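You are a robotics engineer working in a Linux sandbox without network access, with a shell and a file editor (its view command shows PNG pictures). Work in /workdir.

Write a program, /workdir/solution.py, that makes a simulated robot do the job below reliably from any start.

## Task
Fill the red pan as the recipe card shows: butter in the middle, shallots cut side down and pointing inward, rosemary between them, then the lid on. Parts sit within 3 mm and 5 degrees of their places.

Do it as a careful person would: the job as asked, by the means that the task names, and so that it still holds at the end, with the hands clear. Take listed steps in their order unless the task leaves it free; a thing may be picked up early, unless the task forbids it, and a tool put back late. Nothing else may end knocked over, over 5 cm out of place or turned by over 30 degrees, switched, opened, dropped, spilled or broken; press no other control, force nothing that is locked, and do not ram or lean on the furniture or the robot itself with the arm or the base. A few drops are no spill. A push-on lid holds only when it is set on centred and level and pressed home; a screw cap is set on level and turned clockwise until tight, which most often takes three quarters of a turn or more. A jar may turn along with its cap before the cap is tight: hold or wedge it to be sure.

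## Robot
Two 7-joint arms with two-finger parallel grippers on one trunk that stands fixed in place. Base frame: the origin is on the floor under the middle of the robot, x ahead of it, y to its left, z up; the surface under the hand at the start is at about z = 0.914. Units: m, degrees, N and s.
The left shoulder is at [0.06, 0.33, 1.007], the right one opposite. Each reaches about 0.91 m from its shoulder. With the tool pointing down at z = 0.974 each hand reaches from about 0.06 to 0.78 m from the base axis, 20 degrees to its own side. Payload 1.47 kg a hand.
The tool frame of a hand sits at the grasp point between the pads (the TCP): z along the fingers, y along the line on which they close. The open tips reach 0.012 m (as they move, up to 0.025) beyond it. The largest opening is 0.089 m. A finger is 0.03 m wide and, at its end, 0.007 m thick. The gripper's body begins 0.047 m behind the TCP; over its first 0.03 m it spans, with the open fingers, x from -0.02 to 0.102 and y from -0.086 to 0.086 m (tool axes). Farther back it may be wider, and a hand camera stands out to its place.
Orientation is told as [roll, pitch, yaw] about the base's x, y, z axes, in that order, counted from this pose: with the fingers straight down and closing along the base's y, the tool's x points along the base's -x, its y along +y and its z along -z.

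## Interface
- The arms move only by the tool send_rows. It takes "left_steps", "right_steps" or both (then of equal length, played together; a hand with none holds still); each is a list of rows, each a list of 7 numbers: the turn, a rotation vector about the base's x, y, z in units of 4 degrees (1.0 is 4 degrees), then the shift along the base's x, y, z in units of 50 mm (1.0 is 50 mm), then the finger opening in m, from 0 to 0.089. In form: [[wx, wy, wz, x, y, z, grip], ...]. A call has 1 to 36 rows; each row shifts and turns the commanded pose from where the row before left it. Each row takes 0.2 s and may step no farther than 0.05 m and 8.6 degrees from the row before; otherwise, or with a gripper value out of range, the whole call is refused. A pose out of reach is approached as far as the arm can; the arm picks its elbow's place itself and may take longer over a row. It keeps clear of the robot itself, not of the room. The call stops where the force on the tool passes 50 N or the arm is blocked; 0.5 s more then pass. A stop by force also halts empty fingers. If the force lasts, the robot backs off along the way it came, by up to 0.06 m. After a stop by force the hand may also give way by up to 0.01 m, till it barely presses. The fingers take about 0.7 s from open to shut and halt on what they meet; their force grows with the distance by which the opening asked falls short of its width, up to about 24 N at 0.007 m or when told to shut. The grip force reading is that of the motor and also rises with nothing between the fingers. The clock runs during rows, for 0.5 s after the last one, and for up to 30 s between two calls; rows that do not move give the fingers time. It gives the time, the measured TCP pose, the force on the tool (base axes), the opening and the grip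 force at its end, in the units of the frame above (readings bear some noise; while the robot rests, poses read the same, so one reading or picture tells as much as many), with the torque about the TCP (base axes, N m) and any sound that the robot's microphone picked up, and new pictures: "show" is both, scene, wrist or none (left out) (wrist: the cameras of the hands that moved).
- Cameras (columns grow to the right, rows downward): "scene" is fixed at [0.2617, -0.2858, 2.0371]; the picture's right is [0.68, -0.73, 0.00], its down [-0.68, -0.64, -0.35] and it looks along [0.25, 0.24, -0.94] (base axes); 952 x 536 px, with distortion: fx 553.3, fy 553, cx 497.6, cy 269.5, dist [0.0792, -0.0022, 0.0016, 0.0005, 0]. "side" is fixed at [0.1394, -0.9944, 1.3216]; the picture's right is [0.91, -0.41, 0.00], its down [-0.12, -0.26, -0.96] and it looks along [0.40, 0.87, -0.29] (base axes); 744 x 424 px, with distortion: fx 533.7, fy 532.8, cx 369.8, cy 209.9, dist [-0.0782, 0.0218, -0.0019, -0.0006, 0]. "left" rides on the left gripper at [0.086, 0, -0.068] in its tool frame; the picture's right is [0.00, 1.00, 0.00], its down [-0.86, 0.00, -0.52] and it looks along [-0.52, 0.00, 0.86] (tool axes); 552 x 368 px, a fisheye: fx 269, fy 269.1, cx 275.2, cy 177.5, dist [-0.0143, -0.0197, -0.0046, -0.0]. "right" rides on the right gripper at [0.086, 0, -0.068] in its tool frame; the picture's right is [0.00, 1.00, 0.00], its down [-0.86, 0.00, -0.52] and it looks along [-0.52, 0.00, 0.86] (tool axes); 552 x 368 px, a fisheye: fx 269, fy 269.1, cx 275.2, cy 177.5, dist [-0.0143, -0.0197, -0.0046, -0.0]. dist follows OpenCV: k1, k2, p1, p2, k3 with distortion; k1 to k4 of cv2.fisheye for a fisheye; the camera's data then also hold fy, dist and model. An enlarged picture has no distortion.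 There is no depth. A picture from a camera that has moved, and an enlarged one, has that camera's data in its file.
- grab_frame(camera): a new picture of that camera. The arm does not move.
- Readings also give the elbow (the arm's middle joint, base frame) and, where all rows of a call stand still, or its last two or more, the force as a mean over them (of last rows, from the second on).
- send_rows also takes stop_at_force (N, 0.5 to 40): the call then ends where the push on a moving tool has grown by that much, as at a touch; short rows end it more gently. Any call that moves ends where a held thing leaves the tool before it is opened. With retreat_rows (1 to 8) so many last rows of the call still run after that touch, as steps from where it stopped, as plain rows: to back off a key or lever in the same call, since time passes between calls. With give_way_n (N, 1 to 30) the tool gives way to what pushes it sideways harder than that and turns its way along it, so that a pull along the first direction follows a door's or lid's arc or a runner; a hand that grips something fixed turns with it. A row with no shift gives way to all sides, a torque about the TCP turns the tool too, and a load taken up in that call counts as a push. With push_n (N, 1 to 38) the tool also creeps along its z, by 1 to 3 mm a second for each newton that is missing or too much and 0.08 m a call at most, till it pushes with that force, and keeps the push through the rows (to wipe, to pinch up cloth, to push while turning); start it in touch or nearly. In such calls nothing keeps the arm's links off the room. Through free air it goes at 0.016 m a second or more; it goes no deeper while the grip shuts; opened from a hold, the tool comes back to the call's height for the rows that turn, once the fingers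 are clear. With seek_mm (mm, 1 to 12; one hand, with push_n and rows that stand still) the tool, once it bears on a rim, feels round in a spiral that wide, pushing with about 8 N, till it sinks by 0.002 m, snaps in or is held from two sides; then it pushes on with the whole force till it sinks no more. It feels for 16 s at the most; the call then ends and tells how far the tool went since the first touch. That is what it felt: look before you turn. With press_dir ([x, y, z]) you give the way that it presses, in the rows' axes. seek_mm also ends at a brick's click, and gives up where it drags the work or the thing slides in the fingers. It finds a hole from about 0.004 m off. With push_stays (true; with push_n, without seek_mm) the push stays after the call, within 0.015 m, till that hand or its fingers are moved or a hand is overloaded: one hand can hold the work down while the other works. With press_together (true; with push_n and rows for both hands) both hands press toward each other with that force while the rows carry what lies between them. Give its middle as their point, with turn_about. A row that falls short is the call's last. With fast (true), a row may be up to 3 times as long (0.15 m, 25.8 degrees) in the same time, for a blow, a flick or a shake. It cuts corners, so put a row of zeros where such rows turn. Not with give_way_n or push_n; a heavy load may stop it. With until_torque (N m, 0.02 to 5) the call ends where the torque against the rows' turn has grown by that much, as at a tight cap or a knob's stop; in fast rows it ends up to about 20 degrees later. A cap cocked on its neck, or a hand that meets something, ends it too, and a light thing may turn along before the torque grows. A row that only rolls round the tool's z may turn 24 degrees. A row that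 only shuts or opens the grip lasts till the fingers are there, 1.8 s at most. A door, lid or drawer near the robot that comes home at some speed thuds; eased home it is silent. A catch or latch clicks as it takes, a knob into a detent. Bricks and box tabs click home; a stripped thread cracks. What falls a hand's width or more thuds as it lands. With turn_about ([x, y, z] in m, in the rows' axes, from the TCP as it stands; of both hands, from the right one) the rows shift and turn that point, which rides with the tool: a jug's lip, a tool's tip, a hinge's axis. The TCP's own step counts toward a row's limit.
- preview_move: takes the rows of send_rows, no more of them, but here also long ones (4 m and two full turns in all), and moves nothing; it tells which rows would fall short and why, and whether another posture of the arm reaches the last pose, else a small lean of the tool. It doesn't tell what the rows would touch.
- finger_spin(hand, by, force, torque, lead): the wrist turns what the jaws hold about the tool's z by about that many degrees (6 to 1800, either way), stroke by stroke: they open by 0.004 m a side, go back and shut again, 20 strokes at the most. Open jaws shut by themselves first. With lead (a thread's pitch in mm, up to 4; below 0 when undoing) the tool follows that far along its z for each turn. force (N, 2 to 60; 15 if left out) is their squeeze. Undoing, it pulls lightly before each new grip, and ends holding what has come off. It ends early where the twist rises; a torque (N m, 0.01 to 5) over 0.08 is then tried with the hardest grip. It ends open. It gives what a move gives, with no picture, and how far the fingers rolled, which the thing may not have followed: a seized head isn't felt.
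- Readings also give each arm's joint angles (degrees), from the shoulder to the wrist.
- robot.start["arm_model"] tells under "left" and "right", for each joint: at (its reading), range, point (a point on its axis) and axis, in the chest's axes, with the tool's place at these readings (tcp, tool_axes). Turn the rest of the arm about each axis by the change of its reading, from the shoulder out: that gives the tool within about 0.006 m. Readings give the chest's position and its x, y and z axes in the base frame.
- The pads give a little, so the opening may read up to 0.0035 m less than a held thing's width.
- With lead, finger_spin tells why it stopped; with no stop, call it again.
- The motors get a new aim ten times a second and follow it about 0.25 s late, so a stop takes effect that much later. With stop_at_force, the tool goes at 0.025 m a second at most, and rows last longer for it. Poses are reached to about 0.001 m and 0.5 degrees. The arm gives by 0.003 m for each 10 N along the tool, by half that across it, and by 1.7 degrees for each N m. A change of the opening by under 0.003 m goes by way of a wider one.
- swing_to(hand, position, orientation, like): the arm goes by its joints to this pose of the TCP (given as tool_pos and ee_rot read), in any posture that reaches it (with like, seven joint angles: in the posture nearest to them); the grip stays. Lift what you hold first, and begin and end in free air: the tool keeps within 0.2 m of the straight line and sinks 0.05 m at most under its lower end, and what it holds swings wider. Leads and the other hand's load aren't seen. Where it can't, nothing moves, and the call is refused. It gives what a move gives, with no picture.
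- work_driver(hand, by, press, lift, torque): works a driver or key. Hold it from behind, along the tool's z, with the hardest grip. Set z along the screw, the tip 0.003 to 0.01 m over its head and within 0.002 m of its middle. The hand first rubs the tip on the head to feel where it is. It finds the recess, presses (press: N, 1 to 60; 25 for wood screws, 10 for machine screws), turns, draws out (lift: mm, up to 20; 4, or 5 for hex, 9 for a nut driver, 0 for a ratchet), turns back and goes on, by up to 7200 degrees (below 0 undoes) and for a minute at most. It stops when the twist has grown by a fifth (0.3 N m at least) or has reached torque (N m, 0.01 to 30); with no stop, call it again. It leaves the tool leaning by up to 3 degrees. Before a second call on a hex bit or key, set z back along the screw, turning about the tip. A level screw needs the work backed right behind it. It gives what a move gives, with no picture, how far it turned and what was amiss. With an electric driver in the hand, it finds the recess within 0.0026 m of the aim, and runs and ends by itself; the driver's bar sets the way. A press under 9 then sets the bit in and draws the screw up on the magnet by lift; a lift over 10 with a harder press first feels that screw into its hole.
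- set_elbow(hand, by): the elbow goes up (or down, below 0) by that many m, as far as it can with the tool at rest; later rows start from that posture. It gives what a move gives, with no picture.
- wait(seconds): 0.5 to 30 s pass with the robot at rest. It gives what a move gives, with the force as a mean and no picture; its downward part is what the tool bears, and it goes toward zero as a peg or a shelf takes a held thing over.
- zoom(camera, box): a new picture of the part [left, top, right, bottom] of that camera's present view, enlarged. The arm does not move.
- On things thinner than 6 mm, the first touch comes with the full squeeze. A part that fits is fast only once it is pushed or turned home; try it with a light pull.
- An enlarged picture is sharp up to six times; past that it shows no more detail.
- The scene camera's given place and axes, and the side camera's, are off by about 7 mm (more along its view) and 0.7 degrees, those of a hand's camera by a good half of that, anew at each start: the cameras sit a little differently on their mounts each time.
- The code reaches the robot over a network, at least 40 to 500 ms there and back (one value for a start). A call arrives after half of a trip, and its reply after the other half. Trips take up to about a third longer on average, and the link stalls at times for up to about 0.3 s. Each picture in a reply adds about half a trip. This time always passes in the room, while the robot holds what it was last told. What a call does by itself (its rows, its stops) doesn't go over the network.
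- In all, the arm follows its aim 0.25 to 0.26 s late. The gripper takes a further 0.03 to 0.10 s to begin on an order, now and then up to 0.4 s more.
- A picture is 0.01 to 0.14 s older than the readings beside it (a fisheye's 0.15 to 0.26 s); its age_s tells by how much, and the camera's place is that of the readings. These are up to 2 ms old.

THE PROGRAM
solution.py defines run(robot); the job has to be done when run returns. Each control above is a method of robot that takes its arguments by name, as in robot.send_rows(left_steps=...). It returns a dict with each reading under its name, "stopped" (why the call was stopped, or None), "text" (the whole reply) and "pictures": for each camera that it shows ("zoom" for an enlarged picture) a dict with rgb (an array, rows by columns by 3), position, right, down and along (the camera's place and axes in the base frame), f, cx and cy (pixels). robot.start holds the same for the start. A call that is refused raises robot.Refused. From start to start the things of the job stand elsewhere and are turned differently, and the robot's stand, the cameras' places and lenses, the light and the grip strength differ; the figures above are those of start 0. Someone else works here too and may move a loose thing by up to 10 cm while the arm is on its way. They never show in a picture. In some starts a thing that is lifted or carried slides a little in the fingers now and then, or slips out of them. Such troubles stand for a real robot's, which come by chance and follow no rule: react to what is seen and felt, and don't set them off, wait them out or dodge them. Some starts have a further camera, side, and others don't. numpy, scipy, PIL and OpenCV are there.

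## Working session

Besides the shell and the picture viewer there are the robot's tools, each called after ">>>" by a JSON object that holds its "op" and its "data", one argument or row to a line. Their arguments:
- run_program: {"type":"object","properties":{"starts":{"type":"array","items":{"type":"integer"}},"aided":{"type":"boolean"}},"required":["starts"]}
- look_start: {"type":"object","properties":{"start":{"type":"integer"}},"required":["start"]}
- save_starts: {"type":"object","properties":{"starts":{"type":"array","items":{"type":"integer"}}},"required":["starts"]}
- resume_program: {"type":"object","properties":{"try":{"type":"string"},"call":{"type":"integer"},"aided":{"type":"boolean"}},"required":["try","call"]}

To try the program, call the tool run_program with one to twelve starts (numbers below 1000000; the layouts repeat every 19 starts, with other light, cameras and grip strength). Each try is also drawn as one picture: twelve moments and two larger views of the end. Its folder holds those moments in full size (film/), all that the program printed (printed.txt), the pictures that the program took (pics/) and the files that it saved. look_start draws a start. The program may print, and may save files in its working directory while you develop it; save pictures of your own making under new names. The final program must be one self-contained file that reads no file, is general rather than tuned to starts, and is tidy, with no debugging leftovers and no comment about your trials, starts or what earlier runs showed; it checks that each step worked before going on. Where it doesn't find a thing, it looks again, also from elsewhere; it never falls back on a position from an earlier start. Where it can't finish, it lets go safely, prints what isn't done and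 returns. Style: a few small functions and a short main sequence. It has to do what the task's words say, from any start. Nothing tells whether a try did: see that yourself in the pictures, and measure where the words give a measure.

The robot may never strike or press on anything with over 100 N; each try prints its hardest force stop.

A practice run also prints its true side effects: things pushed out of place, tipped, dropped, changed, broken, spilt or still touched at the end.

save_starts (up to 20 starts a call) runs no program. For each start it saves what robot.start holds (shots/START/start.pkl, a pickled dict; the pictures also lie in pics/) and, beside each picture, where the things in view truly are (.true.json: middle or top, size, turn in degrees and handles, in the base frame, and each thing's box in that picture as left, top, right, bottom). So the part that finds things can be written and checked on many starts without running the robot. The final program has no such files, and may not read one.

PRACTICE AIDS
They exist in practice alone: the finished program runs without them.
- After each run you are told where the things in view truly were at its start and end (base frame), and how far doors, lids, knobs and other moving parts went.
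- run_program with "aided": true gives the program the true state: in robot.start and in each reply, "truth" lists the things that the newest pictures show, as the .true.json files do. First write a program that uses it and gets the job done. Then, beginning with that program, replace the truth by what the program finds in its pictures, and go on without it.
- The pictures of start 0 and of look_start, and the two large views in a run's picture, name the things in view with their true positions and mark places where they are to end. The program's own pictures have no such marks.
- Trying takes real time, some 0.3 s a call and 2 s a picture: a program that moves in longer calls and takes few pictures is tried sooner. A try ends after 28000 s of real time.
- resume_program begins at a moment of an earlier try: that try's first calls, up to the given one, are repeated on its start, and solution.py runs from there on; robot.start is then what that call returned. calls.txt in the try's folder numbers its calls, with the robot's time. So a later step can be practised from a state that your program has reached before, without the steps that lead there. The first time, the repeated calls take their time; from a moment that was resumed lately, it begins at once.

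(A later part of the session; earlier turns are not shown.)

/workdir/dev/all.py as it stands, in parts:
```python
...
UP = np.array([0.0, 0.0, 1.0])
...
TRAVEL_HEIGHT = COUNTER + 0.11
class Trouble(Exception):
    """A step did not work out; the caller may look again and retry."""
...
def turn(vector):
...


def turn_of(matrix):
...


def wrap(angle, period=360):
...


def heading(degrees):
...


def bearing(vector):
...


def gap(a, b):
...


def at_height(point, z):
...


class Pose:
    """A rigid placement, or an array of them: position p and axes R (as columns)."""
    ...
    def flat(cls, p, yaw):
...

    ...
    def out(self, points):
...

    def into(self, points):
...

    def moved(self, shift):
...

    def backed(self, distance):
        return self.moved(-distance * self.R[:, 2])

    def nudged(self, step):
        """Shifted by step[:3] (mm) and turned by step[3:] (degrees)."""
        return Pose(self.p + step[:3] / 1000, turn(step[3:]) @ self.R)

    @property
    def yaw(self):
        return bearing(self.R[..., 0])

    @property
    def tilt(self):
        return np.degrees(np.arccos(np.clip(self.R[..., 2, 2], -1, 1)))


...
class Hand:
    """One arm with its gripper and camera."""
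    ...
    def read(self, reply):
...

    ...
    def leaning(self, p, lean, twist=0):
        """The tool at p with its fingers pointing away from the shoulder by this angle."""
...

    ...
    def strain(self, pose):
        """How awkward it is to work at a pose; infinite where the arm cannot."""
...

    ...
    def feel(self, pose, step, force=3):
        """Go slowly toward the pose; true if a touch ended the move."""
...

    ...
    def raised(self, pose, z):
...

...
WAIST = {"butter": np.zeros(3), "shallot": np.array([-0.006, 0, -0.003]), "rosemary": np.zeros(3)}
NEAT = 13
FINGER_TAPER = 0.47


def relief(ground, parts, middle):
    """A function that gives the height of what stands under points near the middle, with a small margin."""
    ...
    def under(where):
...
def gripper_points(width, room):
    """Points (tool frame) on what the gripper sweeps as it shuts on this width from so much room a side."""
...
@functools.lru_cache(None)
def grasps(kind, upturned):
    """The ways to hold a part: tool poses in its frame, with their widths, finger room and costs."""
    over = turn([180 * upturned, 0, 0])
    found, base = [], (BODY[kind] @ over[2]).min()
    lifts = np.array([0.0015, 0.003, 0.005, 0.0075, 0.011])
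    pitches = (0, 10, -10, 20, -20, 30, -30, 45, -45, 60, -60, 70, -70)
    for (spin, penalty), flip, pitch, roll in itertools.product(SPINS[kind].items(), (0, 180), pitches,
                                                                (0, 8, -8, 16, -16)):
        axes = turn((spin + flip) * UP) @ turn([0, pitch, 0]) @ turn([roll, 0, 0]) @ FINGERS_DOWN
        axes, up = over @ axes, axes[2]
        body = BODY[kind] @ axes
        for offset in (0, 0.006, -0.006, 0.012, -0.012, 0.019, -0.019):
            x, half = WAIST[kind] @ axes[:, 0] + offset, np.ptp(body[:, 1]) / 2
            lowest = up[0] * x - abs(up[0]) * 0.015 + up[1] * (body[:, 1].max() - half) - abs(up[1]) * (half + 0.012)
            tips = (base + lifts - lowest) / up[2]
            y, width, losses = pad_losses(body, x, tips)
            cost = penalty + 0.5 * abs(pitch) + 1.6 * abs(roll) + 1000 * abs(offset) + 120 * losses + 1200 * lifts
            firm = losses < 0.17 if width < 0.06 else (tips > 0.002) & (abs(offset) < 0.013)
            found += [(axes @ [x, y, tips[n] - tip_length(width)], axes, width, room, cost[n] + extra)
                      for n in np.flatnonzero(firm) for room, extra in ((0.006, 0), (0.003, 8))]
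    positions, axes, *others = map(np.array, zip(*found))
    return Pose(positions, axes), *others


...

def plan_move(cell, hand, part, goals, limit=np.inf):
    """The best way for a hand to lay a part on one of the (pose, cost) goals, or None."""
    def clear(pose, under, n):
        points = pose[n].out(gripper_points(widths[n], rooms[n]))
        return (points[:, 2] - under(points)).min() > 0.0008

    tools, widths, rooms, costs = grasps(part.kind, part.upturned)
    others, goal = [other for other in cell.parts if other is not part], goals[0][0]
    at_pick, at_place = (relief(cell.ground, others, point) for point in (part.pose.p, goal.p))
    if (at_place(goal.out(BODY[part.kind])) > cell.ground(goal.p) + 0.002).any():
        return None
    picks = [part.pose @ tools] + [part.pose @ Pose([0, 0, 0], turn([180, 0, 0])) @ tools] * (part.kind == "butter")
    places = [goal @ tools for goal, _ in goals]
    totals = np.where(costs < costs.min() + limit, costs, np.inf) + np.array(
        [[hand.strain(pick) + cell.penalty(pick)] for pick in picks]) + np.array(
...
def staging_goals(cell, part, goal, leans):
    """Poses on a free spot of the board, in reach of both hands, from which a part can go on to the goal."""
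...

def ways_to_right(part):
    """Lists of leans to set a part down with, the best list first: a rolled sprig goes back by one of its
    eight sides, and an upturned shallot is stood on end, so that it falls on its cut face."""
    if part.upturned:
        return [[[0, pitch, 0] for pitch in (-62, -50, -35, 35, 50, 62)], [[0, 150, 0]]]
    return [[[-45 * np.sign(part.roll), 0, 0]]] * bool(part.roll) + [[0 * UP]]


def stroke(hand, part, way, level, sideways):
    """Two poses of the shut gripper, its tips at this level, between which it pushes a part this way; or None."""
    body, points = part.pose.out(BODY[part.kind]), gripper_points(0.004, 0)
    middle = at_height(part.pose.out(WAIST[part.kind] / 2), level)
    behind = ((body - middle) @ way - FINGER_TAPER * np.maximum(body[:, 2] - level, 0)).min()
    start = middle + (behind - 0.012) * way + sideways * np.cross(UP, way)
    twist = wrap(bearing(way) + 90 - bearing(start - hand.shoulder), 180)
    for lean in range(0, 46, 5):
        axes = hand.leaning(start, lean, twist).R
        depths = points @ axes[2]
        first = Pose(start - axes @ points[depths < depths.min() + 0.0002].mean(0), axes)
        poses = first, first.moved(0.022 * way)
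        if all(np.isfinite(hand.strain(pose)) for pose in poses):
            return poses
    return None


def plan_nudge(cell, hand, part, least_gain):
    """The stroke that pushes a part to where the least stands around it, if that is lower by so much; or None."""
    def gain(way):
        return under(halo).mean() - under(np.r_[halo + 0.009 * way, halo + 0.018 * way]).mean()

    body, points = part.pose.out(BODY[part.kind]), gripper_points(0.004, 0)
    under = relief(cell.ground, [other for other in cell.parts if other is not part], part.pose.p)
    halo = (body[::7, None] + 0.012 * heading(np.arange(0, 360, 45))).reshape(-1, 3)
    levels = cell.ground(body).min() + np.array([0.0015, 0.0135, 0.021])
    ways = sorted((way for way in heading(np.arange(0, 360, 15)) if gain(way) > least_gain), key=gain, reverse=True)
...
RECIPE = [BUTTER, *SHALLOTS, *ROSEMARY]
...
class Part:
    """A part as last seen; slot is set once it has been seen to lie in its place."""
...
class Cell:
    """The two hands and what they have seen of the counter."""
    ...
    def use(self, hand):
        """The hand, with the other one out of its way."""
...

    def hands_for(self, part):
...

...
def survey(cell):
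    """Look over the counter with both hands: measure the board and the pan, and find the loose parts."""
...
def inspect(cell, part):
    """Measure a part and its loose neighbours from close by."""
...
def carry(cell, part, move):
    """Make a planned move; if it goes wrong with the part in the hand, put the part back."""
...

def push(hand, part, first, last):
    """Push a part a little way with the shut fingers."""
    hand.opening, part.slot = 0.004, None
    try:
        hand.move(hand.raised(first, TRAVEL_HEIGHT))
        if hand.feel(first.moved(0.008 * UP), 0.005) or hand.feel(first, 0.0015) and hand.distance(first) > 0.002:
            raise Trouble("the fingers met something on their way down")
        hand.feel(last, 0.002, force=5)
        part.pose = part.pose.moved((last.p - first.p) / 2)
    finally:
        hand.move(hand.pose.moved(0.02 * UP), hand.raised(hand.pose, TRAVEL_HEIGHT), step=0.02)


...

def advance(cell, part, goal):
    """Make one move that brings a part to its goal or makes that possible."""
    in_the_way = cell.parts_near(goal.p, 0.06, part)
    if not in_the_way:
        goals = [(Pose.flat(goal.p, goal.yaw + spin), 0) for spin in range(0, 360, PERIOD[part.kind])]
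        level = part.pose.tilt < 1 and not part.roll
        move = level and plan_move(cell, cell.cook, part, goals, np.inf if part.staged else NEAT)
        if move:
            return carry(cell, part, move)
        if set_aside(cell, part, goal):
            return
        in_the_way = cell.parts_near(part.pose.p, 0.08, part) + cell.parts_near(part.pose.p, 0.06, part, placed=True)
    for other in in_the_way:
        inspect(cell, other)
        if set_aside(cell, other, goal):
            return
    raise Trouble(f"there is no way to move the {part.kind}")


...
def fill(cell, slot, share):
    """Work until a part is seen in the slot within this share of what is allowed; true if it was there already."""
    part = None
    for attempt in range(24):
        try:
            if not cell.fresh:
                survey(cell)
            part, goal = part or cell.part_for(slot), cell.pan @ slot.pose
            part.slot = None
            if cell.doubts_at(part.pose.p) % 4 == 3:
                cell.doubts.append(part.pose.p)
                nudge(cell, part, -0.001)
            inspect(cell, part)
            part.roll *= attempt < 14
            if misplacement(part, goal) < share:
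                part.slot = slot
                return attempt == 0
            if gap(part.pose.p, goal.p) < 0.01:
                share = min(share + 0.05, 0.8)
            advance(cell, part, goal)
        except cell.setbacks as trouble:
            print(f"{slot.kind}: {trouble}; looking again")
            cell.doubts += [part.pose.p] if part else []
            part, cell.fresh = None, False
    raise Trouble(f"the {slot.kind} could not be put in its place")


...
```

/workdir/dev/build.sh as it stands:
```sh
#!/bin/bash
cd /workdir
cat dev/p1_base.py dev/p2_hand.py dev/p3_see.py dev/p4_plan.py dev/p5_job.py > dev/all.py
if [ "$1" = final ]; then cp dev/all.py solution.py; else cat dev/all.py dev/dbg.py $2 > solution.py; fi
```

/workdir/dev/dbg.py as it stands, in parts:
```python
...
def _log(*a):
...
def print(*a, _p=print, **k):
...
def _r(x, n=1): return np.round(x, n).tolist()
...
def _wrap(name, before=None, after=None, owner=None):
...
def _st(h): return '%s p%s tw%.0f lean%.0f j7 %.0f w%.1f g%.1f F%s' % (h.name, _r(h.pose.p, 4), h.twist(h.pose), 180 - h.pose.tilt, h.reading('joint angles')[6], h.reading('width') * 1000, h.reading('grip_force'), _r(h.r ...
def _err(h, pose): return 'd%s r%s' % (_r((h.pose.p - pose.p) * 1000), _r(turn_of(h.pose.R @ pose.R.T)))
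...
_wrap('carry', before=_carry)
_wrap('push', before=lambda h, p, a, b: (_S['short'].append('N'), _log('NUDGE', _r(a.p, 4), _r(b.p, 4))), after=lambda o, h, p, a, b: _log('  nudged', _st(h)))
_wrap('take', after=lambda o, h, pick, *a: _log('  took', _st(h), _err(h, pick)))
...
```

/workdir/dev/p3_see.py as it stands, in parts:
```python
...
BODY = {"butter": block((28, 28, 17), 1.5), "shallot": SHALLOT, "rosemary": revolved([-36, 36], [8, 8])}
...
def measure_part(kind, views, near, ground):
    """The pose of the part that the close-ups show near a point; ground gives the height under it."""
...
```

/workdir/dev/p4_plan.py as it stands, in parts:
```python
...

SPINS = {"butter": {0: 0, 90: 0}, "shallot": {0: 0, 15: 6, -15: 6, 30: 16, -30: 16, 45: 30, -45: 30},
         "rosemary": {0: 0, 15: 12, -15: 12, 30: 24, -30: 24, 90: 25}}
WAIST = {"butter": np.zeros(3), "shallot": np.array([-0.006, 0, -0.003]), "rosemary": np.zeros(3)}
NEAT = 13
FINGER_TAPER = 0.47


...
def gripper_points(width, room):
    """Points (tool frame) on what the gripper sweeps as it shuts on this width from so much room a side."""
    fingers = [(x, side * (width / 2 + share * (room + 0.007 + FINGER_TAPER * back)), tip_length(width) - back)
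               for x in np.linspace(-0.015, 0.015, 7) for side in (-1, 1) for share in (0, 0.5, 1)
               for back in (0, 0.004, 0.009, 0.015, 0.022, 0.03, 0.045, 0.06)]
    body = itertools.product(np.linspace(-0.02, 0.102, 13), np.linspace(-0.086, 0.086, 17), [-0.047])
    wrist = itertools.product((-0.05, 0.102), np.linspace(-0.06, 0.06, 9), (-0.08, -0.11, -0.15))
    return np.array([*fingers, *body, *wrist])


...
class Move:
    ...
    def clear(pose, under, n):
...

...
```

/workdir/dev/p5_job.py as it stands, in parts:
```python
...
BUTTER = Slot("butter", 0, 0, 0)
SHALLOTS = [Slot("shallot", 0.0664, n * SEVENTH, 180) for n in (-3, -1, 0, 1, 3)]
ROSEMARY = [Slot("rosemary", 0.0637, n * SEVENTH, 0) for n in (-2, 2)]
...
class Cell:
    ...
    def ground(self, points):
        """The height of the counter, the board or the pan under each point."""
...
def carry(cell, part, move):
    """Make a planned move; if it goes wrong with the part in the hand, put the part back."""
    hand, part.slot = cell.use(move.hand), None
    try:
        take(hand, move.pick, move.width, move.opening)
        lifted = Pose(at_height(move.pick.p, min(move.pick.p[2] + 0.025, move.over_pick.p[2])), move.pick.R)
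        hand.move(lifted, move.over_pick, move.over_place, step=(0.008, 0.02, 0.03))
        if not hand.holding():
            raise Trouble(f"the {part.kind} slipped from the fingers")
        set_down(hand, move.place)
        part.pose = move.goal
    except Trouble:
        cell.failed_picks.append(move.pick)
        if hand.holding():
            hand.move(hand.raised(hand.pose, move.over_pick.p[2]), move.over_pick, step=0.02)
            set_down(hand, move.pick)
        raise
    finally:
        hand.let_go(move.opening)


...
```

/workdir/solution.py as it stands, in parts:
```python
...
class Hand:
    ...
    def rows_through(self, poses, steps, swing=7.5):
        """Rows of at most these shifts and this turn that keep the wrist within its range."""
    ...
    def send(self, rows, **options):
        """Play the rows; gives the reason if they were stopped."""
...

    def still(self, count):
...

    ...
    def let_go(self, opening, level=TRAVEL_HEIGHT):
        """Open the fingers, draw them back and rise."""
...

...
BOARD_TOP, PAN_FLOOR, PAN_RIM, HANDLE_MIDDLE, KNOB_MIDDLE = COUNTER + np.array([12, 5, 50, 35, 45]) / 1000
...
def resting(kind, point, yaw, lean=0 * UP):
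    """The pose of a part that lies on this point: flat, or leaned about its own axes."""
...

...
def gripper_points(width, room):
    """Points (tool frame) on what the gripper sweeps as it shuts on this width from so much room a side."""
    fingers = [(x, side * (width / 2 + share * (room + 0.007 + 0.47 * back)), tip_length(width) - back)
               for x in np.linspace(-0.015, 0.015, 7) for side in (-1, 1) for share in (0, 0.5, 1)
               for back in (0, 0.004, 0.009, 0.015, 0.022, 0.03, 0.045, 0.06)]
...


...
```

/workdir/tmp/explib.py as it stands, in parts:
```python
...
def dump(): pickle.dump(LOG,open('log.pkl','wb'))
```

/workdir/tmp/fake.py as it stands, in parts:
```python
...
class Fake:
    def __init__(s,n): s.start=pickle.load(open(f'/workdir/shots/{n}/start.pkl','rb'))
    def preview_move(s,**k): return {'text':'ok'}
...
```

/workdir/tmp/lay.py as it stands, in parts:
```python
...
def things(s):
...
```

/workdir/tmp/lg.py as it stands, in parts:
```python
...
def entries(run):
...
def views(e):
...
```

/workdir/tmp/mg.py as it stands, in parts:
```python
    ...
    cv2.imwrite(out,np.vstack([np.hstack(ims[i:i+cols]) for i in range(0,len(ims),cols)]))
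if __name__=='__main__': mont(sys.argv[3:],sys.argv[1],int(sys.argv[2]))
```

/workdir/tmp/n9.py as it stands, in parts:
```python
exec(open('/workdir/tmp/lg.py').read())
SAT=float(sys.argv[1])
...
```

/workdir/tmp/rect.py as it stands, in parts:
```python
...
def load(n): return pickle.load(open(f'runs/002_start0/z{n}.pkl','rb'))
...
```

```bash
cd /workdir; cat > tmp/p1.py <<'E'
exec(open('/workdir/tmp/lg.py').read())
class Fake:
    Refused=KeyError
    def __init__(s,n): s.start=pickle.load(open(f'/workdir/shots/{n}/start.pkl','rb'))
    def preview_move(s,**k): return {'text':'ok'}
Hand.park=lambda h:None
def state(run,n):
    last=None
    for e in entries(run):
        if e['tag']=='sweep': last=e
        if e['tag']=='look' and e['n']==n: break
    c=Cell(Fake(int(run.split('start')[1])%19)); c.pan=Pose(*e['pan']); c.board=Pose(*e['board']); c.helper,c.cook=c.hands
    part=Part(e['kind'],measure_part(e['kind'],views(e)[2:],e['point'],c.ground)); c.parts=[part]
    for t in {tuple(t['centre']):t for t in last['truth']+e['truth']}.values():
        k=t['name'].split()[0]
        if k in BODY and gap(t['centre'],part.pose.p)>.01:
            p=Part(k,Pose.flat(t['centre'],t['yaw'])); c.parts.append(p)
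            for s in RECIPE:
                if s.kind==k and gap(c.pan.out(s.pose.p),p.pose.p)<.004: p.slot=s
    return c,part
if __name__=='__main__':
    S=[]
    for run,n in (('026_start92',430),('026_start92',740),('026_start89',387),('026_start94',275),('026_start94',646)):
        c,part=state(run,n); S.append((run,c.pan.p,c.pan.R,c.board.p,c.board.R,[(p.kind,p.pose.p,p.pose.R,RECIPE.index(p.slot) if p.slot else None) for p in c.parts]))
        l=c.pan.into(part.pose.p); print(run,n,'r %.3f'%gap(l,0),'axis vs radial %.0f'%wrap(part.pose.yaw-bearing(part.pose.p-c.pan.p)),'up in part',part.pose.R[2].round(2),'near',[int(gap(p.pose.p,part.pose.p)*1e3) for p in c.parts[1:] if gap(p.pose.p,part.pose.p)<.09])
        tools,widths,rooms,costs=grasps('shallot',True); under=relief(c.ground,c.parts[1:],part.pose.p); picks=part.pose@tools
        cl=np.array([(lambda q:(q[:,2]-under(q)).min())(picks[i].out(gripper_points(widths[i],rooms[i]))) for i in range(len(widths))])
        print('  grasps',len(cl),'clear',(cl>.0008).sum(),'best',np.sort(cl)[-3:].round(4),'reach ok',[(np.isfinite(h.strain(picks))&(cl>.0008)).sum() for h in c.hands])
        for g in (.0002,-.001): print('  nudge',g,[plan_nudge(c,h,part,g) is not None for h in c.hands])
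    pickle.dump(S,open('/workdir/tmp/stuck.pkl','wb'))
E
ls shots | head -30 | tr '\n' ' '; python tmp/p1.py
```

```text
0 1 10 11 12 13 14 15 16 17 18 2 3 4 5 6 7 8 9 026_start92 430 r 0.088 axis vs radial -107 up in part [-0.18  0.69 -0.7 ] near [86]
  grasps 23660 clear 0 best [-0.0373 -0.0373 -0.0369] reach ok [np.int64(0), np.int64(0)]
  nudge 0.0002 [False, False]
  nudge -0.001 [True, True]
026_start92 740 r 0.089 axis vs radial -118 up in part [-0.19  0.68 -0.71] near [87, 80, 18]
  grasps 23660 clear 0 best [-0.0359 -0.0352 -0.0352] reach ok [np.int64(0), np.int64(0)]
  nudge 0.0002 [True, True]
  nudge -0.001 [True, True]
026_start89 387 r 0.169 axis vs radial -115 up in part [-0.16  0.64 -0.76] near []
  grasps 23660 clear 0 best [0.0004 0.0006 0.0006] reach ok [np.int64(0), np.int64(0)]
  nudge 0.0002 [False, False]
  nudge -0.001 [True, True]
026_start94 275 r 0.073 axis vs radial -110 up in part [-0.09  0.49 -0.87] near [72]
  grasps 23660 clear 15 best [0.0043 0.0052 0.0066] reach ok [np.int64(4), np.int64(15)]
  nudge 0.0002 [False, False]
  nudge -0.001 [True, True]
026_start94 646 r 0.074 axis vs radial -118 up in part [-0.15  0.66 -0.74] near [74]
  grasps 23660 clear 0 best [-0.0025 -0.0016 -0.0016] reach ok [np.int64(0), np.int64(0)]
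  nudge 0.0002 [True, True]
  nudge -0.001 [True, True]
```

```bash
cd /workdir; mkdir -p dev_bak_1540 && cp dev/*.py dev_bak_1540/; python - <<'E'
p='dev/p4_plan.py'; s=open(p).read()
def rep(a,b):
    global s
    assert s.count(a)==1,(a,s.count(a)); s=s.replace(a,b)
rep('''def grasps(kind, upturned):
    """The ways to hold a part: tool poses in its frame, with their widths, finger room and costs."""
    over = turn([180 * upturned, 0, 0])
''','''def grasps(kind, lean):
    """The ways to hold a part that leans so: tool poses in its frame, with their widths, finger room and costs."""
    over = turn(lean)
''')
rep('axes, up = over @ axes, axes[2]','axes, up = over.T @ axes, axes[2]')
rep('''def plan_move(cell, hand, part, goals, limit=np.inf):
    """The best way for a hand to lay a part on one of the (pose, cost) goals, or None."""''','''def plan_move(cell, hand, part, goals, lean=FLAT, limit=np.inf):
    """The best way for a hand to lay a part on one of the (pose, cost) goals, held as if it leaned so; or None."""''')
rep('grasps(part.kind, part.upturned)','grasps(part.kind, lean)')
rep('NEAT = 13\n','NEAT = 13\nFLAT, UPTURNED = (0, 0, 0), (180, 0, 0)\n')
s=s[:s.index('def ways_to_right')]+'''def ways_to_right(part):
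    """Pairs of the lean to hold a part by and the leans to set it down with, the best first. An upturned shallot
    is stood on end, so that it falls on its cut face; a rolled sprig goes back by one of its eight sides."""
    if part.kind == "shallot" and part.pose.tilt > 100:
        yield UPTURNED, [(0, pitch, 0) for pitch in (-62, -50, -35, 35, 50, 62)]
    else:
        if part.roll:
            yield FLAT, [(-45 * np.sign(part.roll), 0, 0)]
        yield FLAT, [FLAT]
    if part.pose.tilt > 10:
        as_it_lies = tuple(turn_of(turn(-part.pose.yaw * UP) @ part.pose.R))
        yield as_it_lies, [as_it_lies]


def plan_drag(cell, hand, part):
    """The shut gripper's pose on top of a part and the shift that takes it to where there is more room; or None."""
    def crowding(shift):
        return under(np.r_[halo + shift / 2, halo + shift]).mean() + 0.002 * gap(top + shift, cell.board.p)

    body, points = part.pose.out(BODY[part.kind]), gripper_points(0.004, 0)
    under = relief(cell.ground, [other for other in cell.parts if other is not part], part.pose.p)
    halo = (body[::7, None] + np.r_[0.012 * heading(np.arange(0, 360, 30)), 0.035 * heading(np.arange(0, 360, 45))])
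    halo, waist = halo.reshape(-1, 3), part.pose.out(WAIST[part.kind] * [1, 1, 0])
    top = at_height(waist, body[gap(body, waist) < 0.012, 2].max())
    shifts = sorted(0.018 * heading(np.arange(0, 360, 15)), key=crowding)
    for shift, lean, twist in itertools.product(shifts[:8], range(0, 46, 5), (0, 45, -45, 90, -90)):
        axes = hand.leaning(top, lean, twist).R
        depths = points @ axes[2]
        pose = Pose(top - axes @ points[depths < depths.min() + 0.0002].mean(0), axes)
        swept = np.linspace(pose.out(points), pose.out(points) + shift, 4).reshape(-1, 3)
        if np.isfinite(hand.strain(pose) + hand.strain(pose.moved(shift))) and (swept[:, 2] > under(swept)).all():
            return pose, shift
    return None
'''
open(p,'w').write(s)

p='dev/p5_job.py'; s=open(p).read()
rep('''
    @property
    def upturned(self):
        return self.kind == "shallot" and bool(self.pose.tilt > 100)
''','')
a=s.index('def push('); b=s.index('def advance(')
s=s[:a]+'''def drag(hand, part, pose, shift):
    """Press lightly on a part with the shut fingers and draw it a little way."""
    hand.opening, part.slot = 0.004, None
    try:
        hand.move(hand.raised(pose, TRAVEL_HEIGHT))
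        if not (hand.feel(pose.moved(0.008 * UP), 0.004) or hand.feel(pose.moved(-0.01 * UP), 0.001, force=2)):
            raise Trouble(f"the fingers did not meet the {part.kind}")
        hand.move(hand.pose.moved(-0.001 * UP))
        hand.feel(hand.pose.moved(shift), 0.002, force=6)
        part.pose = part.pose.moved(shift)
    finally:
        hand.move(hand.pose.moved(0.02 * UP), hand.raised(hand.pose, TRAVEL_HEIGHT), step=0.02)


def nudge(cell, part):
    """Draw a part to where there is more room around it; false if neither hand can."""
    for hand in cell.hands_for(part):
        plan = plan_drag(cell, hand, part)
        if plan:
            drag(cell.use(hand), part, *plan)
            return True
    return False


def set_aside(cell, part, goal):
    """Lay a part on a free spot of the board, righted if that can be done; false if it cannot be held."""
    for (held, leans), hand in itertools.product(ways_to_right(part), cell.hands_for(part)):
        move = plan_move(cell, hand, part, staging_goals(cell, part, goal, leans), held)
        if move:
            carry(cell, part, move)
            part.staged = True
            return True
    return False


'''+s[b:]
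rep('plan_move(cell, cell.cook, part, goals, np.inf if part.staged else NEAT)','plan_move(cell, cell.cook, part, goals, limit=np.inf if part.staged else NEAT)')
rep('''        if set_aside(cell, part, goal):
            return
''','''        if set_aside(cell, part, goal) or nudge(cell, part):
            return
''')
rep('''        if set_aside(cell, other, goal):''','''        if set_aside(cell, other, goal) or nudge(cell, other):''')
rep('nudge(cell, part, -0.001)','nudge(cell, part)')
open(p,'w').write(s)
p='dev/dbg.py'; s=open(p).read()
rep('''_wrap('push', before=lambda h, p, a, b: (_S['short'].append('N'), _log('NUDGE', _r(a.p, 4), _r(b.p, 4)))''','''_wrap('drag', before=lambda h, p, a, b: (_S['short'].append('N'), _log('NUDGE', _r(a.p, 4), _r(b, 4)))''')
open(p,'w').write(s)
E
cat > tmp/exp_drag.py <<'E'

_LIMIT = 99999
def _resumed(robot):
    if not robot.start['pictures']:
        robot.start = dict(robot.start, pictures={k: robot.grab_frame(camera=k)['pictures'][k] for k in ('scene', 'left', 'right')})
_feel0 = Hand.feel
def _feel(h, pose, step, force=3):
    o = _feel0(h, pose, step, force); _log('    feel', bool(o), _st(h), _err(h, pose)); return o
Hand.feel = _feel
def _run(robot):
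    _resumed(robot)
    cell = Cell(robot); survey(cell)
    parts = sorted(cell.parts, key=lambda p: gap(p.pose.p, cell.pan.p))
    for part in parts:
        try:
            inspect(cell, part)
            for n in range(2 if part.pose.tilt > 100 else 1):
                before = part.pose; plan = [plan_drag(cell, h, part) for h in cell.hands_for(part)]
                ok = nudge(cell, part); want = part.pose.p - before.p
                inspect(cell, part)
                print(part.kind, ok, _r(before.p, 3), 'want', _r(want[:2] * 1000, 0), 'got', _r((part.pose.p - before.p) * 1000, 0), 'yaw %.0f tilt %.0f>%.0f roll %d' % (wrap(part.pose.yaw - before.yaw), before.tilt, part.pose.tilt, part.roll))
        except Trouble as t: print('trouble', t)
E
bash dev/build.sh x tmp/exp_drag.py; python - <<'E'
exec(open('/workdir/dev/all.py').read())
E
sed -n '396,402p' runs/026_start92/calls.txt | cut -c1-120
```

```text
396 791.3 s send_rows
397 792.8 s send_rows
398 797.0 s send_rows
399 798.1 s send_rows
400 799.7 s send_rows
401 802.2 s send_rows
402 803.6 s set_elbow
```

>>> {"op": "resume_program", "data": {
  "try": "026_start92",
  "call": 400,
  "aided": true
}}

```text
start 92: the program ran to its end; ended at 1172 s after 190 calls; force stops 0; side effects: none; picture: runs/027_start92/film.png
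truly, at the start (base frame, m): red enamel pan middle [0.426, -0.192, 0.939], turned -120.0 degrees; butter pat middle [0.417, 0.083, 0.934], turned -51.0 degrees; shallot half middle [0.566, 0.296, 0.923], turned -161.0 degrees; shallot half middle [0.489, 0.309, 0.923], turned -107.0 degrees; shallot half middle [0.424, 0.169, 0.935], turned -81.0 degrees; shallot half middle [0.398, 0.242, 0.935], turned 129.0 degrees; shallot half middle [0.592, 0.156, 0.93], turned -176.0 degrees; rosemary sprig middle [0.24, 0.092, 0.922], turned -92.0 degrees; rosemary sprig middle [0.324, 0.072, 0.934], turned 7.0 degrees; glass pan lid middle [0.45, -0.442, 0.94], turned -97.0 degrees; bamboo board middle [0.43, 0.16, 0.92], turned -90.0 degrees
truly, at the end (base frame, m): red enamel pan middle [0.426, -0.192, 0.939], turned -120.0 degrees; butter pat middle [0.463, -0.126, 0.927], turned -31.0 degrees; shallot half middle [0.57, 0.311, 0.923], turned -161.0 degrees; shallot half middle [0.489, 0.323, 0.923], turned -107.0 degrees; shallot half middle [0.43, -0.176, 0.928], turned 59.0 degrees; shallot half middle [0.422, -0.052, 0.927], turned 14.0 degrees; shallot half middle [0.488, -0.177, 0.928], turned 111.0 degrees; rosemary sprig middle [0.24, 0.11, 0.922], turned -92.0 degrees; rosemary sprig middle [0.315, 0.057, 0.934], turned 7.0 degrees; glass pan lid middle [0.45, -0.442, 0.94], turned -97.0 degrees; bamboo board middle [0.43, 0.16, 0.92], turned -90.0 degrees; recipe card middle [0.707, -0.364, 1.047], turned -92.0 degrees
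918 trouble stopped in row 3 (right hand): the held thing left the tool; the commanded pose is now the measured one
945 shallot True [0.487, -0.192, 0.928] want [0.0, 18.0] got [2.0, 15.0, 0.0] yaw -0 tilt 0>0 roll 0
978 shallot True [0.43, -0.188, 0.928] want [0.0, 18.0] got [1.0, 11.0, 0.0] yaw 0 tilt 0>0 roll 0
1008 shallot True [0.424, -0.051, 0.928] want [9.0, -16.0] got [-1.0, -2.0, 0.0] yaw 4 tilt 135>149 roll 0
1028 shallot True [0.423, -0.053, 0.928] want [9.0, -16.0] got [-0.0, 0.0, -0.0] yaw 0 tilt 149>149 roll 0
1069 rosemary True [0.324, 0.072, 0.934] want [-9.0, -16.0] got [-9.0, -15.0, 0.0] yaw 1 tilt 0>0 roll 0
1110 rosemary True [0.24, 0.092, 0.922] want [0.0, 18.0] got [-0.0, 18.0, 0.0] yaw 0 tilt 0>0 roll 0
1145 shallot True [0.566, 0.296, 0.924] want [5.0, 17.0] got [4.0, 15.0, 0.0] yaw 0 tilt 0>0 roll 0
1171 shallot True [0.489, 0.309, 0.924] want [0.0, 18.0] got [-0.0, 14.0, 0.0] yaw 0 tilt 0>0 roll 0
1171 cpu 92 N N N N N N N N N
```

```bash
cd /workdir; grep -v '  rim\|    shallot\|    butter\|    rosem' runs/027_start92/log.txt | cut -c1-190 | head -56
```

```text
 804.3 #8 overview [0.478, -0.12, 0.954] [0.438, 0.172, 0.92] right
 863.6 #30 survey pan [0.4625, -0.1298, 0.919] -120.4 ([-0.2, -0.3, 0.0], -120.0) board err [0.0, -0.2, 0.0] yaw 0.0 tilt 0/0 cpu 45
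 901.9 #36 inspect butter [0.4621, -0.1295, 0.9275] 149.9 tilt 0 roll 0 err [0.1, -0.5, 0.5] yaw -0.1 tilt 0/0
 901.9 #36 NUDGE [0.4621, -0.1295, 0.9611] [0.0, 0.018, 0.0]
 911.9 #38     feel False right p[0.4618, -0.1308, 0.9679] tw0 lean0 j7 0 w4.4 g0.1 F[-0.9, -0.2, 0.9] d[-0.3, -1.3, -1.2] r[0.0, 0.0, -0.0]
 914.4 #39   stopped send_rows stopped in row 9 (right hand): the force on the tool changed by as much as was asked; the commanded pose now lies on the row's line, as far along as t
 914.4 #39     feel True right p[0.4617, -0.13, 0.9608] tw-0 lean0 j7 0 w4.0 g0.0 F[-0.7, 0.4, 1.6] d[-0.4, -0.5, 9.7] r[0.0, 0.0, -0.1]
 917.9 #41   stopped send_rows stopped in row 10 (right hand): the force on the tool changed by as much as was asked; the commanded pose now lies on the row's line, as far along as 
 917.9 #41     feel True right p[0.4617, -0.1152, 0.9607] tw-2 lean0 j7 2 w0.0 g2.8 F[1.0, 1.4, 0.1] d[0.0, -3.1, -0.1] r[-0.0, 0.1, 0.0]
 918.9 #42   stopped send_rows stopped in row 3 (right hand): the held thing left the tool; the commanded pose is now the measured one
 918.9 #42 PRINT trouble stopped in row 3 (right hand): the held thing left the tool; the commanded pose is now the measured one
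 924.0 #48 inspect shallot [0.4867, -0.1916, 0.9285] 111.7 tilt 0 roll 0 err [-0.3, 0.4, 0.5] yaw 0.7 tilt 0/0
 924.0 #48 NUDGE [0.4889, -0.1972, 0.9629] [0.0, 0.018, 0.0]
 932.8 #50     feel False right p[0.4887, -0.1962, 0.9719] tw-0 lean0 j7 1 w4.4 g0.0 F[0.6, 0.8, -0.1] d[-0.2, 1.0, 1.0] r[-0.3, 0.1, 0.1]
 936.1 #51   stopped send_rows stopped in row 13 (right hand): the force on the tool changed by as much as was asked; the commanded pose now lies on the row's line, as far along as 
 936.1 #51     feel True right p[0.4882, -0.1975, 0.9619] tw0 lean0 j7 0 w0.0 g5.2 F[0.4, 0.4, 0.0] d[-0.7, -0.3, 9.0] r[0.1, -0.1, 0.1]
 939.5 #53     feel False right p[0.4888, -0.18, 0.9617] tw-2 lean0 j7 2 w4.0 g0.2 F[0.3, -1.3, 2.4] d[0.5, -0.6, 0.0] r[-0.1, 0.1, -0.0]
 941.2 #54   nudged right p[0.489, -0.18, 1.0231] tw-2 lean0 j7 2 w4.0 g0.0 F[0.6, 0.2, -0.2]
 945.9 #60 inspect shallot [0.4882, -0.177, 0.9285] 111.6 tilt 0 roll 0 err [0.2, -0.0, 0.5] yaw 0.6 tilt 0/0
 945.9 #60 PRINT shallot True [0.487, -0.192, 0.928] want [0.0, 18.0] got [2.0, 15.0, 0.0] yaw -0 tilt 0>0 roll 0
 956.4 #66 inspect shallot [0.4298, -0.1876, 0.9285] 59.8 tilt 0 roll 0 err [-0.2, 0.4, 0.5] yaw -0.2 tilt 0/0
 956.4 #66 NUDGE [0.4268, -0.1927, 0.9629] [0.0, 0.018, 0.0]
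 965.8 #68     feel False right p[0.4273, -0.1935, 0.9721] tw0 lean0 j7 0 w3.3 g0.0 F[0.0, -0.2, -0.1] d[0.5, -0.8, 1.2] r[0.0, 0.0, -0.0]
 968.7 #69   stopped send_rows stopped in row 11 (right hand): the force on the tool changed by as much as was asked; the commanded pose now lies on the row's line, as far along as 
 968.7 #69     feel True right p[0.4263, -0.1938, 0.9622] tw0 lean0 j7 0 w3.3 g0.1 F[0.7, -1.1, -0.2] d[-0.5, -1.1, 9.3] r[0.0, 0.0, -0.0]
 972.2 #71     feel False right p[0.4259, -0.1757, 0.9623] tw-2 lean0 j7 2 w3.3 g0.0 F[-0.4, -0.3, 0.2] d[-0.4, 0.0, 0.1] r[0.0, 0.0, 0.0]
 973.8 #72   nudged right p[0.4263, -0.1754, 1.0227] tw-2 lean0 j7 2 w3.3 g0.1 F[0.2, -0.2, -0.2]
 978.5 #78 inspect shallot [0.4303, -0.1766, 0.9285] 59.9 tilt 0 roll 0 err [0.3, -0.6, 0.5] yaw 0.9 tilt 0/0
 978.5 #78 PRINT shallot True [0.43, -0.188, 0.928] want [0.0, 18.0] got [1.0, 11.0, 0.0] yaw 0 tilt 0>0 roll 0
 988.6 #84 inspect shallot [0.4236, -0.0515, 0.9282] 9.7 tilt 135 roll 0 err [0.6, -0.5, 1.2] yaw -0.3 tilt 135/138
 988.6 #84 NUDGE [0.4178, -0.0525, 0.9731] [0.009, -0.0156, 0.0]
 995.6 #86     feel False right p[0.4181, -0.0533, 0.9823] tw0 lean0 j7 -1 w4.5 g0.1 F[0.0, -0.8, 0.1] d[0.3, -0.8, 1.2] r[0.1, 0.1, 0.1]
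 998.6 #87   stopped send_rows stopped in row 12 (right hand): the force on the tool changed by as much as was asked; the commanded pose now lies on the row's line, as far along as 
 998.6 #87     feel True right p[0.4182, -0.054, 0.9711] tw0 lean0 j7 -1 w4.5 g0.0 F[0.5, 0.1, 0.5] d[0.4, -1.5, 8.0] r[0.1, 0.1, 0.1]
1002.3 #89     feel False right p[0.4269, -0.0692, 0.9718] tw2 lean0 j7 -3 w3.9 g0.0 F[0.4, 0.1, -0.1] d[-0.5, 0.1, 0.8] r[-0.0, -0.1, -0.1]
1003.7 #90   nudged right p[0.4273, -0.0692, 1.0223] tw2 lean0 j7 -3 w3.9 g0.0 F[-0.3, 0.2, -0.7]
1008.4 #96 inspect shallot [0.423, -0.053, 0.9284] 13.7 tilt 149 roll 0 err [1.0, -1.0, 1.4] yaw -0.3 tilt 149/152
1008.4 #96 PRINT shallot True [0.424, -0.051, 0.928] want [9.0, -16.0] got [-1.0, -2.0, 0.0] yaw 4 tilt 135>149 roll 0
1008.4 #96 NUDGE [0.4172, -0.0544, 0.9707] [0.009, -0.0156, 0.0]
1015.5 #98     feel False right p[0.4155, -0.0544, 0.9784] tw0 lean0 j7 -0 w3.1 g0.1 F[-0.3, -1.5, 0.2] d[-1.7, 0.0, -0.3] r[-0.2, -0.0, 0.2]
1018.6 #99   stopped send_rows stopped in row 13 (right hand): the force on the tool changed by as much as was asked; the commanded pose now lies on the row's line, as far along as 
1018.6 #99     feel True right p[0.4158, -0.0544, 0.9683] tw0 lean0 j7 -0 w3.1 g0.2 F[0.6, 0.1, -0.3] d[-1.4, 0.0, 7.6] r[-0.2, -0.0, 0.2]
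1022.3 #101     feel False right p[0.4256, -0.0703, 0.9674] tw2 lean0 j7 -3 w3.1 g0.0 F[0.9, -0.8, 0.5] d[0.2, 0.9, -0.3] r[0.0, 0.0, 0.0]
1023.7 #102   nudged right p[0.4246, -0.0706, 1.0239] tw2 lean0 j7 -3 w3.1 g0.0 F[0.8, 0.3, 0.7]
1028.4 #108 inspect shallot [0.4229, -0.0528, 0.9284] 13.8 tilt 149 roll 0 err [0.9, -0.8, 1.4] yaw -0.2 tilt 149/152
1028.4 #108 PRINT shallot True [0.423, -0.053, 0.928] want [9.0, -16.0] got [-0.0, 0.0, -0.0] yaw 0 tilt 149>149 roll 0
1035.6 #114 inspect rosemary [0.3241, 0.0717, 0.934] 6.6 tilt 0 roll 0 err [0.1, -0.3, 0.0] yaw -0.4 tilt 0/0
1043.6 #116 NUDGE [0.3241, 0.0717, 0.9671] [-0.009, -0.0156, 0.0]
1050.0 #118     feel False left p[0.3246, 0.0727, 0.9769] tw0 lean0 j7 -8 w3.0 g0.1 F[0.5, 0.9, -0.8] d[0.5, 1.0, 1.8] r[0.1, -0.1, 0.2]
1053.2 #119   stopped send_rows stopped in row 13 (left hand): the force on the tool changed by as much as was asked; the commanded pose now lies on the row's line, as far along as t
1053.2 #119     feel True left p[0.3253, 0.0719, 0.9669] tw0 lean0 j7 -8 w3.0 g0.0 F[0.4, -0.1, 0.7] d[1.2, 0.2, 9.8] r[0.1, -0.1, 0.2]
1056.9 #121     feel False left p[0.3166, 0.0559, 0.9666] tw3 lean0 j7 -5 w2.5 g0.4 F[0.5, 0.7, 2.3] d[-0.5, -0.1, -0.1] r[0.1, 0.0, 0.0]
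1058.3 #122   nudged left p[0.3168, 0.0561, 1.0238] tw3 lean0 j7 -6 w3.2 g0.1 F[0.6, -0.8, -0.1]
1069.0 #130 inspect rosemary [0.3149, 0.0565, 0.934] 7.2 tilt 0 roll 0 err [-0.1, -0.5, 0.0] yaw 0.2 tilt 0/0
1069.0 #130 PRINT rosemary True [0.324, 0.072, 0.934] want [-9.0, -16.0] got [-9.0, -15.0, 0.0] yaw 1 tilt 0>0 roll 0
1075.9 #136 inspect rosemary [0.2405, 0.0917, 0.922] -92.7 tilt 0 roll 0 err [0.5, -0.3, 0.0] yaw -0.7 tilt 0/0
```

```bash
cd /workdir; cp tmp/final_v2.py solution.py; python - <<'E'
def rep(a,b):
    global s
    assert s.count(a)==1,(a,s.count(a)); s=s.replace(a,b)
p='dev/p4_plan.py'; s=open(p).read()
rep('''SPINS = {"butter": {0: 0, 90: 0}, "shallot": {0: 0, 15: 6, -15: 6, 30: 16, -30: 16, 45: 30, -45: 30},
''','''SPINS = {"butter": {0: 0, 90: 0},
         "shallot": {0: 0, 15: 6, -15: 6, 30: 16, -30: 16, 45: 30, -45: 30, 68: 45, -68: 45, 90: 40},
''')
rep('gripper_points(0.004, 0)','gripper_points(NARROW, 0.002)')
rep('FINGER_TAPER = 0.47\n','NARROW = 0.008\n')
rep('FINGER_TAPER * back','0.47 * back')
open(p,'w').write(s)
p='dev/p5_job.py'; s=open(p).read()
rep('hand.opening, part.slot = 0.004, None','hand.opening, part.slot = NARROW, None')
rep('''        hand.move(hand.pose.moved(-0.001 * UP))
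        hand.feel(hand.pose.moved(shift), 0.002, force=6)
''','''        hand.send(hand.still(4) + hand.rows_through([hand.pose.moved(shift)], 0.002), push_n=3)
''')
rep('''        hand.move(hand.pose.moved(0.02 * UP), hand.raised(hand.pose, TRAVEL_HEIGHT), step=0.02)
''','''        hand.let_go(NARROW + 0.004)
''')
rep('''        hand.move(lifted, move.over_pick, move.over_place, step=(0.008, 0.02, 0.03))
''','''        cell.doubts = [doubt for doubt in cell.doubts if gap(doubt, part.pose.p) > 0.03]
        hand.move(lifted, move.over_pick, move.over_place, step=(0.008, 0.02, 0.03))
''')
open(p,'w').write(s)
E
bash dev/build.sh x; cp tmp/final_v2.py solution.py
cat > tmp/p2.py <<'E'
# coverage of the planner on random fallen parts
exec(open('/workdir/tmp/p1.py').read().split("if __name__")[0])
from lay import things
rng=np.random.default_rng(int(sys.argv[1])); T0=time.time()
def make(n):
    c=Cell(Fake(n));T=things(n)
    t=[t for t in T if 'enamel' in t['name']][0];c.pan=Pose.flat(at_height(np.array(t['centre'])-.0725*heading(t['yaw']),PAN_FLOOR),t['yaw'])
    t=[t for t in T if 'bamboo' in t['name']][0];c.board=Pose.flat(t['centre'],t['yaw']); c.helper,c.cook=c.hands
    return c
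LOG=[]
def carry(c,p,m):
    LOG.append(('R' if gap(m.goal.p,c.pan.p)<.1 else 'S' if m.goal.tilt<100 else 'A')+('' if p is c.parts[0] else 'o')+'%.0f'%(m.width*1e3)); p.pose=m.goal; p.slot=None
    if p is not c.parts[0]: p.pose=resting(p.kind,at_height(m.goal.p,BOARD_TOP),0)
def drag(h,p,pose,shift):
    LOG.append('N' if p is C.parts[0] else 'No')
    for k in range(8):
        if fits(C,p,p.pose.moved(shift/9)): p.pose=p.pose.moved(shift/9)
def inspect(*a): pass
def fits(c,part,pose):
    body=pose.out(BODY[part.kind]); under=relief(c.ground,[p for p in c.parts if p is not part],pose.p)
    return (body[:,2]-under(body)).min()>-0.001
while time.time()-T0<float(sys.argv[2]):
    n=rng.integers(19); C=c=make(n)
    kind,lean=[('shallot',(0,0,0)),('shallot',(0,0,0)),('shallot',(138,0,0)),('shallot',(-138,0,0)),('shallot',(152,0,0)),('rosemary',(0,0,0)),('butter',(0,0,0)),('butter',(90,0,0))][rng.integers(8)]
    order=[BUTTER]+sorted(SHALLOTS,key=lambda s:-gap(c.pan.out(s.pose.p),c.board.p))+ROSEMARY
    k={'butter':0,'shallot':rng.integers(1,6),'rosemary':rng.integers(6,8)}[kind]
    for s in order[:k]: p=Part(s.kind,c.pan@s.pose); p.slot=s; c.parts.append(p)
    part=Part(kind,None); c.parts.insert(0,part); inside=rng.random()<.65
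    while True:
        r=np.sqrt(rng.uniform(.003,.0095)) if inside else rng.uniform(.13,.17)
        a=rng.uniform(0,360) if inside else bearing(c.board.p-c.pan.p)+rng.uniform(-50,50)
        xy=c.pan.p+r*heading(a); part.pose=resting(kind,at_height(xy,c.ground(xy)),rng.uniform(0,360),np.array(lean,float))
        if fits(c,part,part.pose): break
    LOG.clear(); p0=part.pose; t0=time.time(); goal=c.pan@order[k].pose
    try:
        for _ in range(8):
            advance(c,part,goal)
            if LOG[-1][0] in 'RSA' and 'o' not in LOG[-1]: break
        else: LOG.append('LOOP')
    except Trouble as t: LOG.append('STUCK')
    print(n,kind,lean,'r %.3f rel %.0f'%(r,wrap(p0.yaw-a,180)),'placed',k,*LOG,'%.0fs'%(time.time()-t0),flush=True)
E
export OMP_NUM_THREADS=1
python tmp/p2.py 1 240 > tmp/o1.txt 2>&1 & python tmp/p2.py 2 240 > tmp/o2.txt 2>&1 & wait; cat tmp/o1.txt tmp/o2.txt | wc -l;  cat tmp/o1.txt tmp/o2.txt | grep 'N\|STUCK\|LOOP\|Error\|o[0-9]\| A' | head -70
```

```text
317
8 shallot (152, 0, 0) r 0.092 rel 51 placed 4 A32 5s
1 shallot (138, 0, 0) r 0.168 rel 85 placed 3 A32 3s
17 shallot (138, 0, 0) r 0.151 rel -13 placed 4 A30 3s
11 shallot (152, 0, 0) r 0.161 rel 41 placed 4 A32 3s
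11 shallot (138, 0, 0) r 0.094 rel 60 placed 5 N A32 7s
8 shallot (152, 0, 0) r 0.168 rel -64 placed 3 A33 3s
17 shallot (152, 0, 0) r 0.070 rel 52 placed 1 A33 3s
5 shallot (138, 0, 0) r 0.057 rel 4 placed 3 A30 3s
9 shallot (138, 0, 0) r 0.141 rel 43 placed 5 A36 3s
6 shallot (152, 0, 0) r 0.064 rel -39 placed 2 A32 4s
9 shallot (152, 0, 0) r 0.084 rel -74 placed 4 A51 3s
13 shallot (152, 0, 0) r 0.081 rel 76 placed 2 A51 3s
1 shallot (-138, 0, 0) r 0.079 rel -71 placed 3 A51 4s
2 shallot (-138, 0, 0) r 0.066 rel 12 placed 5 A30 3s
1 shallot (138, 0, 0) r 0.073 rel -56 placed 2 A31 3s
0 shallot (0, 0, 0) r 0.078 rel -78 placed 5 N R33 1s
12 shallot (138, 0, 0) r 0.073 rel -51 placed 5 A31 3s
5 shallot (-138, 0, 0) r 0.068 rel 59 placed 2 A30 3s
10 shallot (138, 0, 0) r 0.152 rel -55 placed 2 A35 3s
14 shallot (-138, 0, 0) r 0.167 rel -7 placed 2 A30 3s
14 shallot (-138, 0, 0) r 0.168 rel -23 placed 2 A30 4s
11 shallot (-138, 0, 0) r 0.057 rel -64 placed 2 A30 3s
18 shallot (138, 0, 0) r 0.148 rel 18 placed 4 A30 3s
4 shallot (-138, 0, 0) r 0.158 rel 52 placed 3 A31 3s
18 shallot (152, 0, 0) r 0.065 rel 21 placed 3 A33 4s
13 shallot (-138, 0, 0) r 0.150 rel -77 placed 5 A53 3s
16 shallot (152, 0, 0) r 0.160 rel 22 placed 1 A33 3s
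11 shallot (-138, 0, 0) r 0.066 rel -73 placed 5 A30 3s
10 shallot (-138, 0, 0) r 0.070 rel 57 placed 3 A31 3s
13 shallot (138, 0, 0) r 0.161 rel -24 placed 4 A30 3s
0 shallot (138, 0, 0) r 0.155 rel -67 placed 1 A51 3s
9 shallot (138, 0, 0) r 0.067 rel -18 placed 3 A30 3s
18 shallot (138, 0, 0) r 0.163 rel 37 placed 1 A30 4s
14 shallot (152, 0, 0) r 0.058 rel 86 placed 5 A32 3s
6 shallot (152, 0, 0) r 0.072 rel 9 placed 3 A32 3s
15 shallot (152, 0, 0) r 0.076 rel -51 placed 3 A33 3s
17 shallot (138, 0, 0) r 0.056 rel 74 placed 4 A30 3s
14 shallot (152, 0, 0) r 0.152 rel 9 placed 3 A32 3s
7 shallot (152, 0, 0) r 0.144 rel 36 placed 4 A33 3s
3 shallot (138, 0, 0) r 0.094 rel -79 placed 2 A53 3s
18 shallot (152, 0, 0) r 0.074 rel -33 placed 3 A33 3s
10 shallot (138, 0, 0) r 0.157 rel -29 placed 3 A30 3s
9 shallot (-138, 0, 0) r 0.081 rel 86 placed 3 A53 3s
15 shallot (138, 0, 0) r 0.148 rel -82 placed 3 A53 3s
13 shallot (138, 0, 0) r 0.058 rel -48 placed 1 A30 3s
14 shallot (-138, 0, 0) r 0.084 rel -55 placed 3 A31 3s
14 shallot (-138, 0, 0) r 0.080 rel 2 placed 5 A30 3s
14 shallot (138, 0, 0) r 0.091 rel -82 placed 2 A53 3s
16 shallot (138, 0, 0) r 0.161 rel 57 placed 5 A36 3s
7 shallot (138, 0, 0) r 0.095 rel 86 placed 2 A53 3s
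12 shallot (0, 0, 0) r 0.157 rel -83 placed 3 N S37 1s
8 shallot (138, 0, 0) r 0.073 rel -21 placed 2 A30 3s
17 shallot (138, 0, 0) r 0.074 rel 70 placed 1 A30 3s
2 shallot (-138, 0, 0) r 0.145 rel 84 placed 1 A53 3s
11 shallot (-138, 0, 0) r 0.064 rel -73 placed 4 A30 3s
15 shallot (138, 0, 0) r 0.155 rel 48 placed 2 A42 3s
5 shallot (0, 0, 0) r 0.140 rel -79 placed 4 N S42 1s
12 shallot (152, 0, 0) r 0.161 rel 89 placed 2 A53 3s
4 shallot (152, 0, 0) r 0.078 rel 9 placed 4 A32 3s
6 shallot (138, 0, 0) r 0.062 rel 37 placed 2 A30 3s
18 shallot (-138, 0, 0) r 0.063 rel -77 placed 1 A30 3s
13 shallot (152, 0, 0) r 0.145 rel 48 placed 4 A37 2s
17 shallot (138, 0, 0) r 0.081 rel -34 placed 3 A31 2s
1 shallot (138, 0, 0) r 0.080 rel 41 placed 5 A31 3s
11 shallot (152, 0, 0) r 0.139 rel 65 placed 2 A51 3s
5 shallot (-138, 0, 0) r 0.073 rel -28 placed 4 A30 3s
3 shallot (0, 0, 0) r 0.078 rel 86 placed 3 N R33 1s
18 shallot (-138, 0, 0) r 0.082 rel -84 placed 3 A33 3s
1 shallot (138, 0, 0) r 0.076 rel 61 placed 2 A36 3s
1 shallot (152, 0, 0) r 0.060 rel 24 placed 1 A32 3s
```

```bash
cd /workdir; cmp solution.py tmp/final_v2.py && echo safe; cat tmp/o1.txt tmp/o2.txt | grep -c 'STUCK\|LOOP\|Error'; cat tmp/o1.txt tmp/o2.txt | grep 'STUCK\|LOOP\|Error\|o[0-9]\| N N'; echo; cat tmp/o1.txt tmp/o2.txt | grep ' N' | wc -l; echo; cat tmp/o1.txt tmp/o2.txt | grep 'shallot (0, 0, 0)' | grep '[RS]\(4[5-9]\|5[0-9]\)'
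```

```text
safe
1
14 rosemary (0, 0, 0) r 0.067 rel -8 placed 6 N N N N N N N N LOOP 5s
5 shallot (0, 0, 0) r 0.161 rel -60 placed 2 N N N S33 2s

14
```

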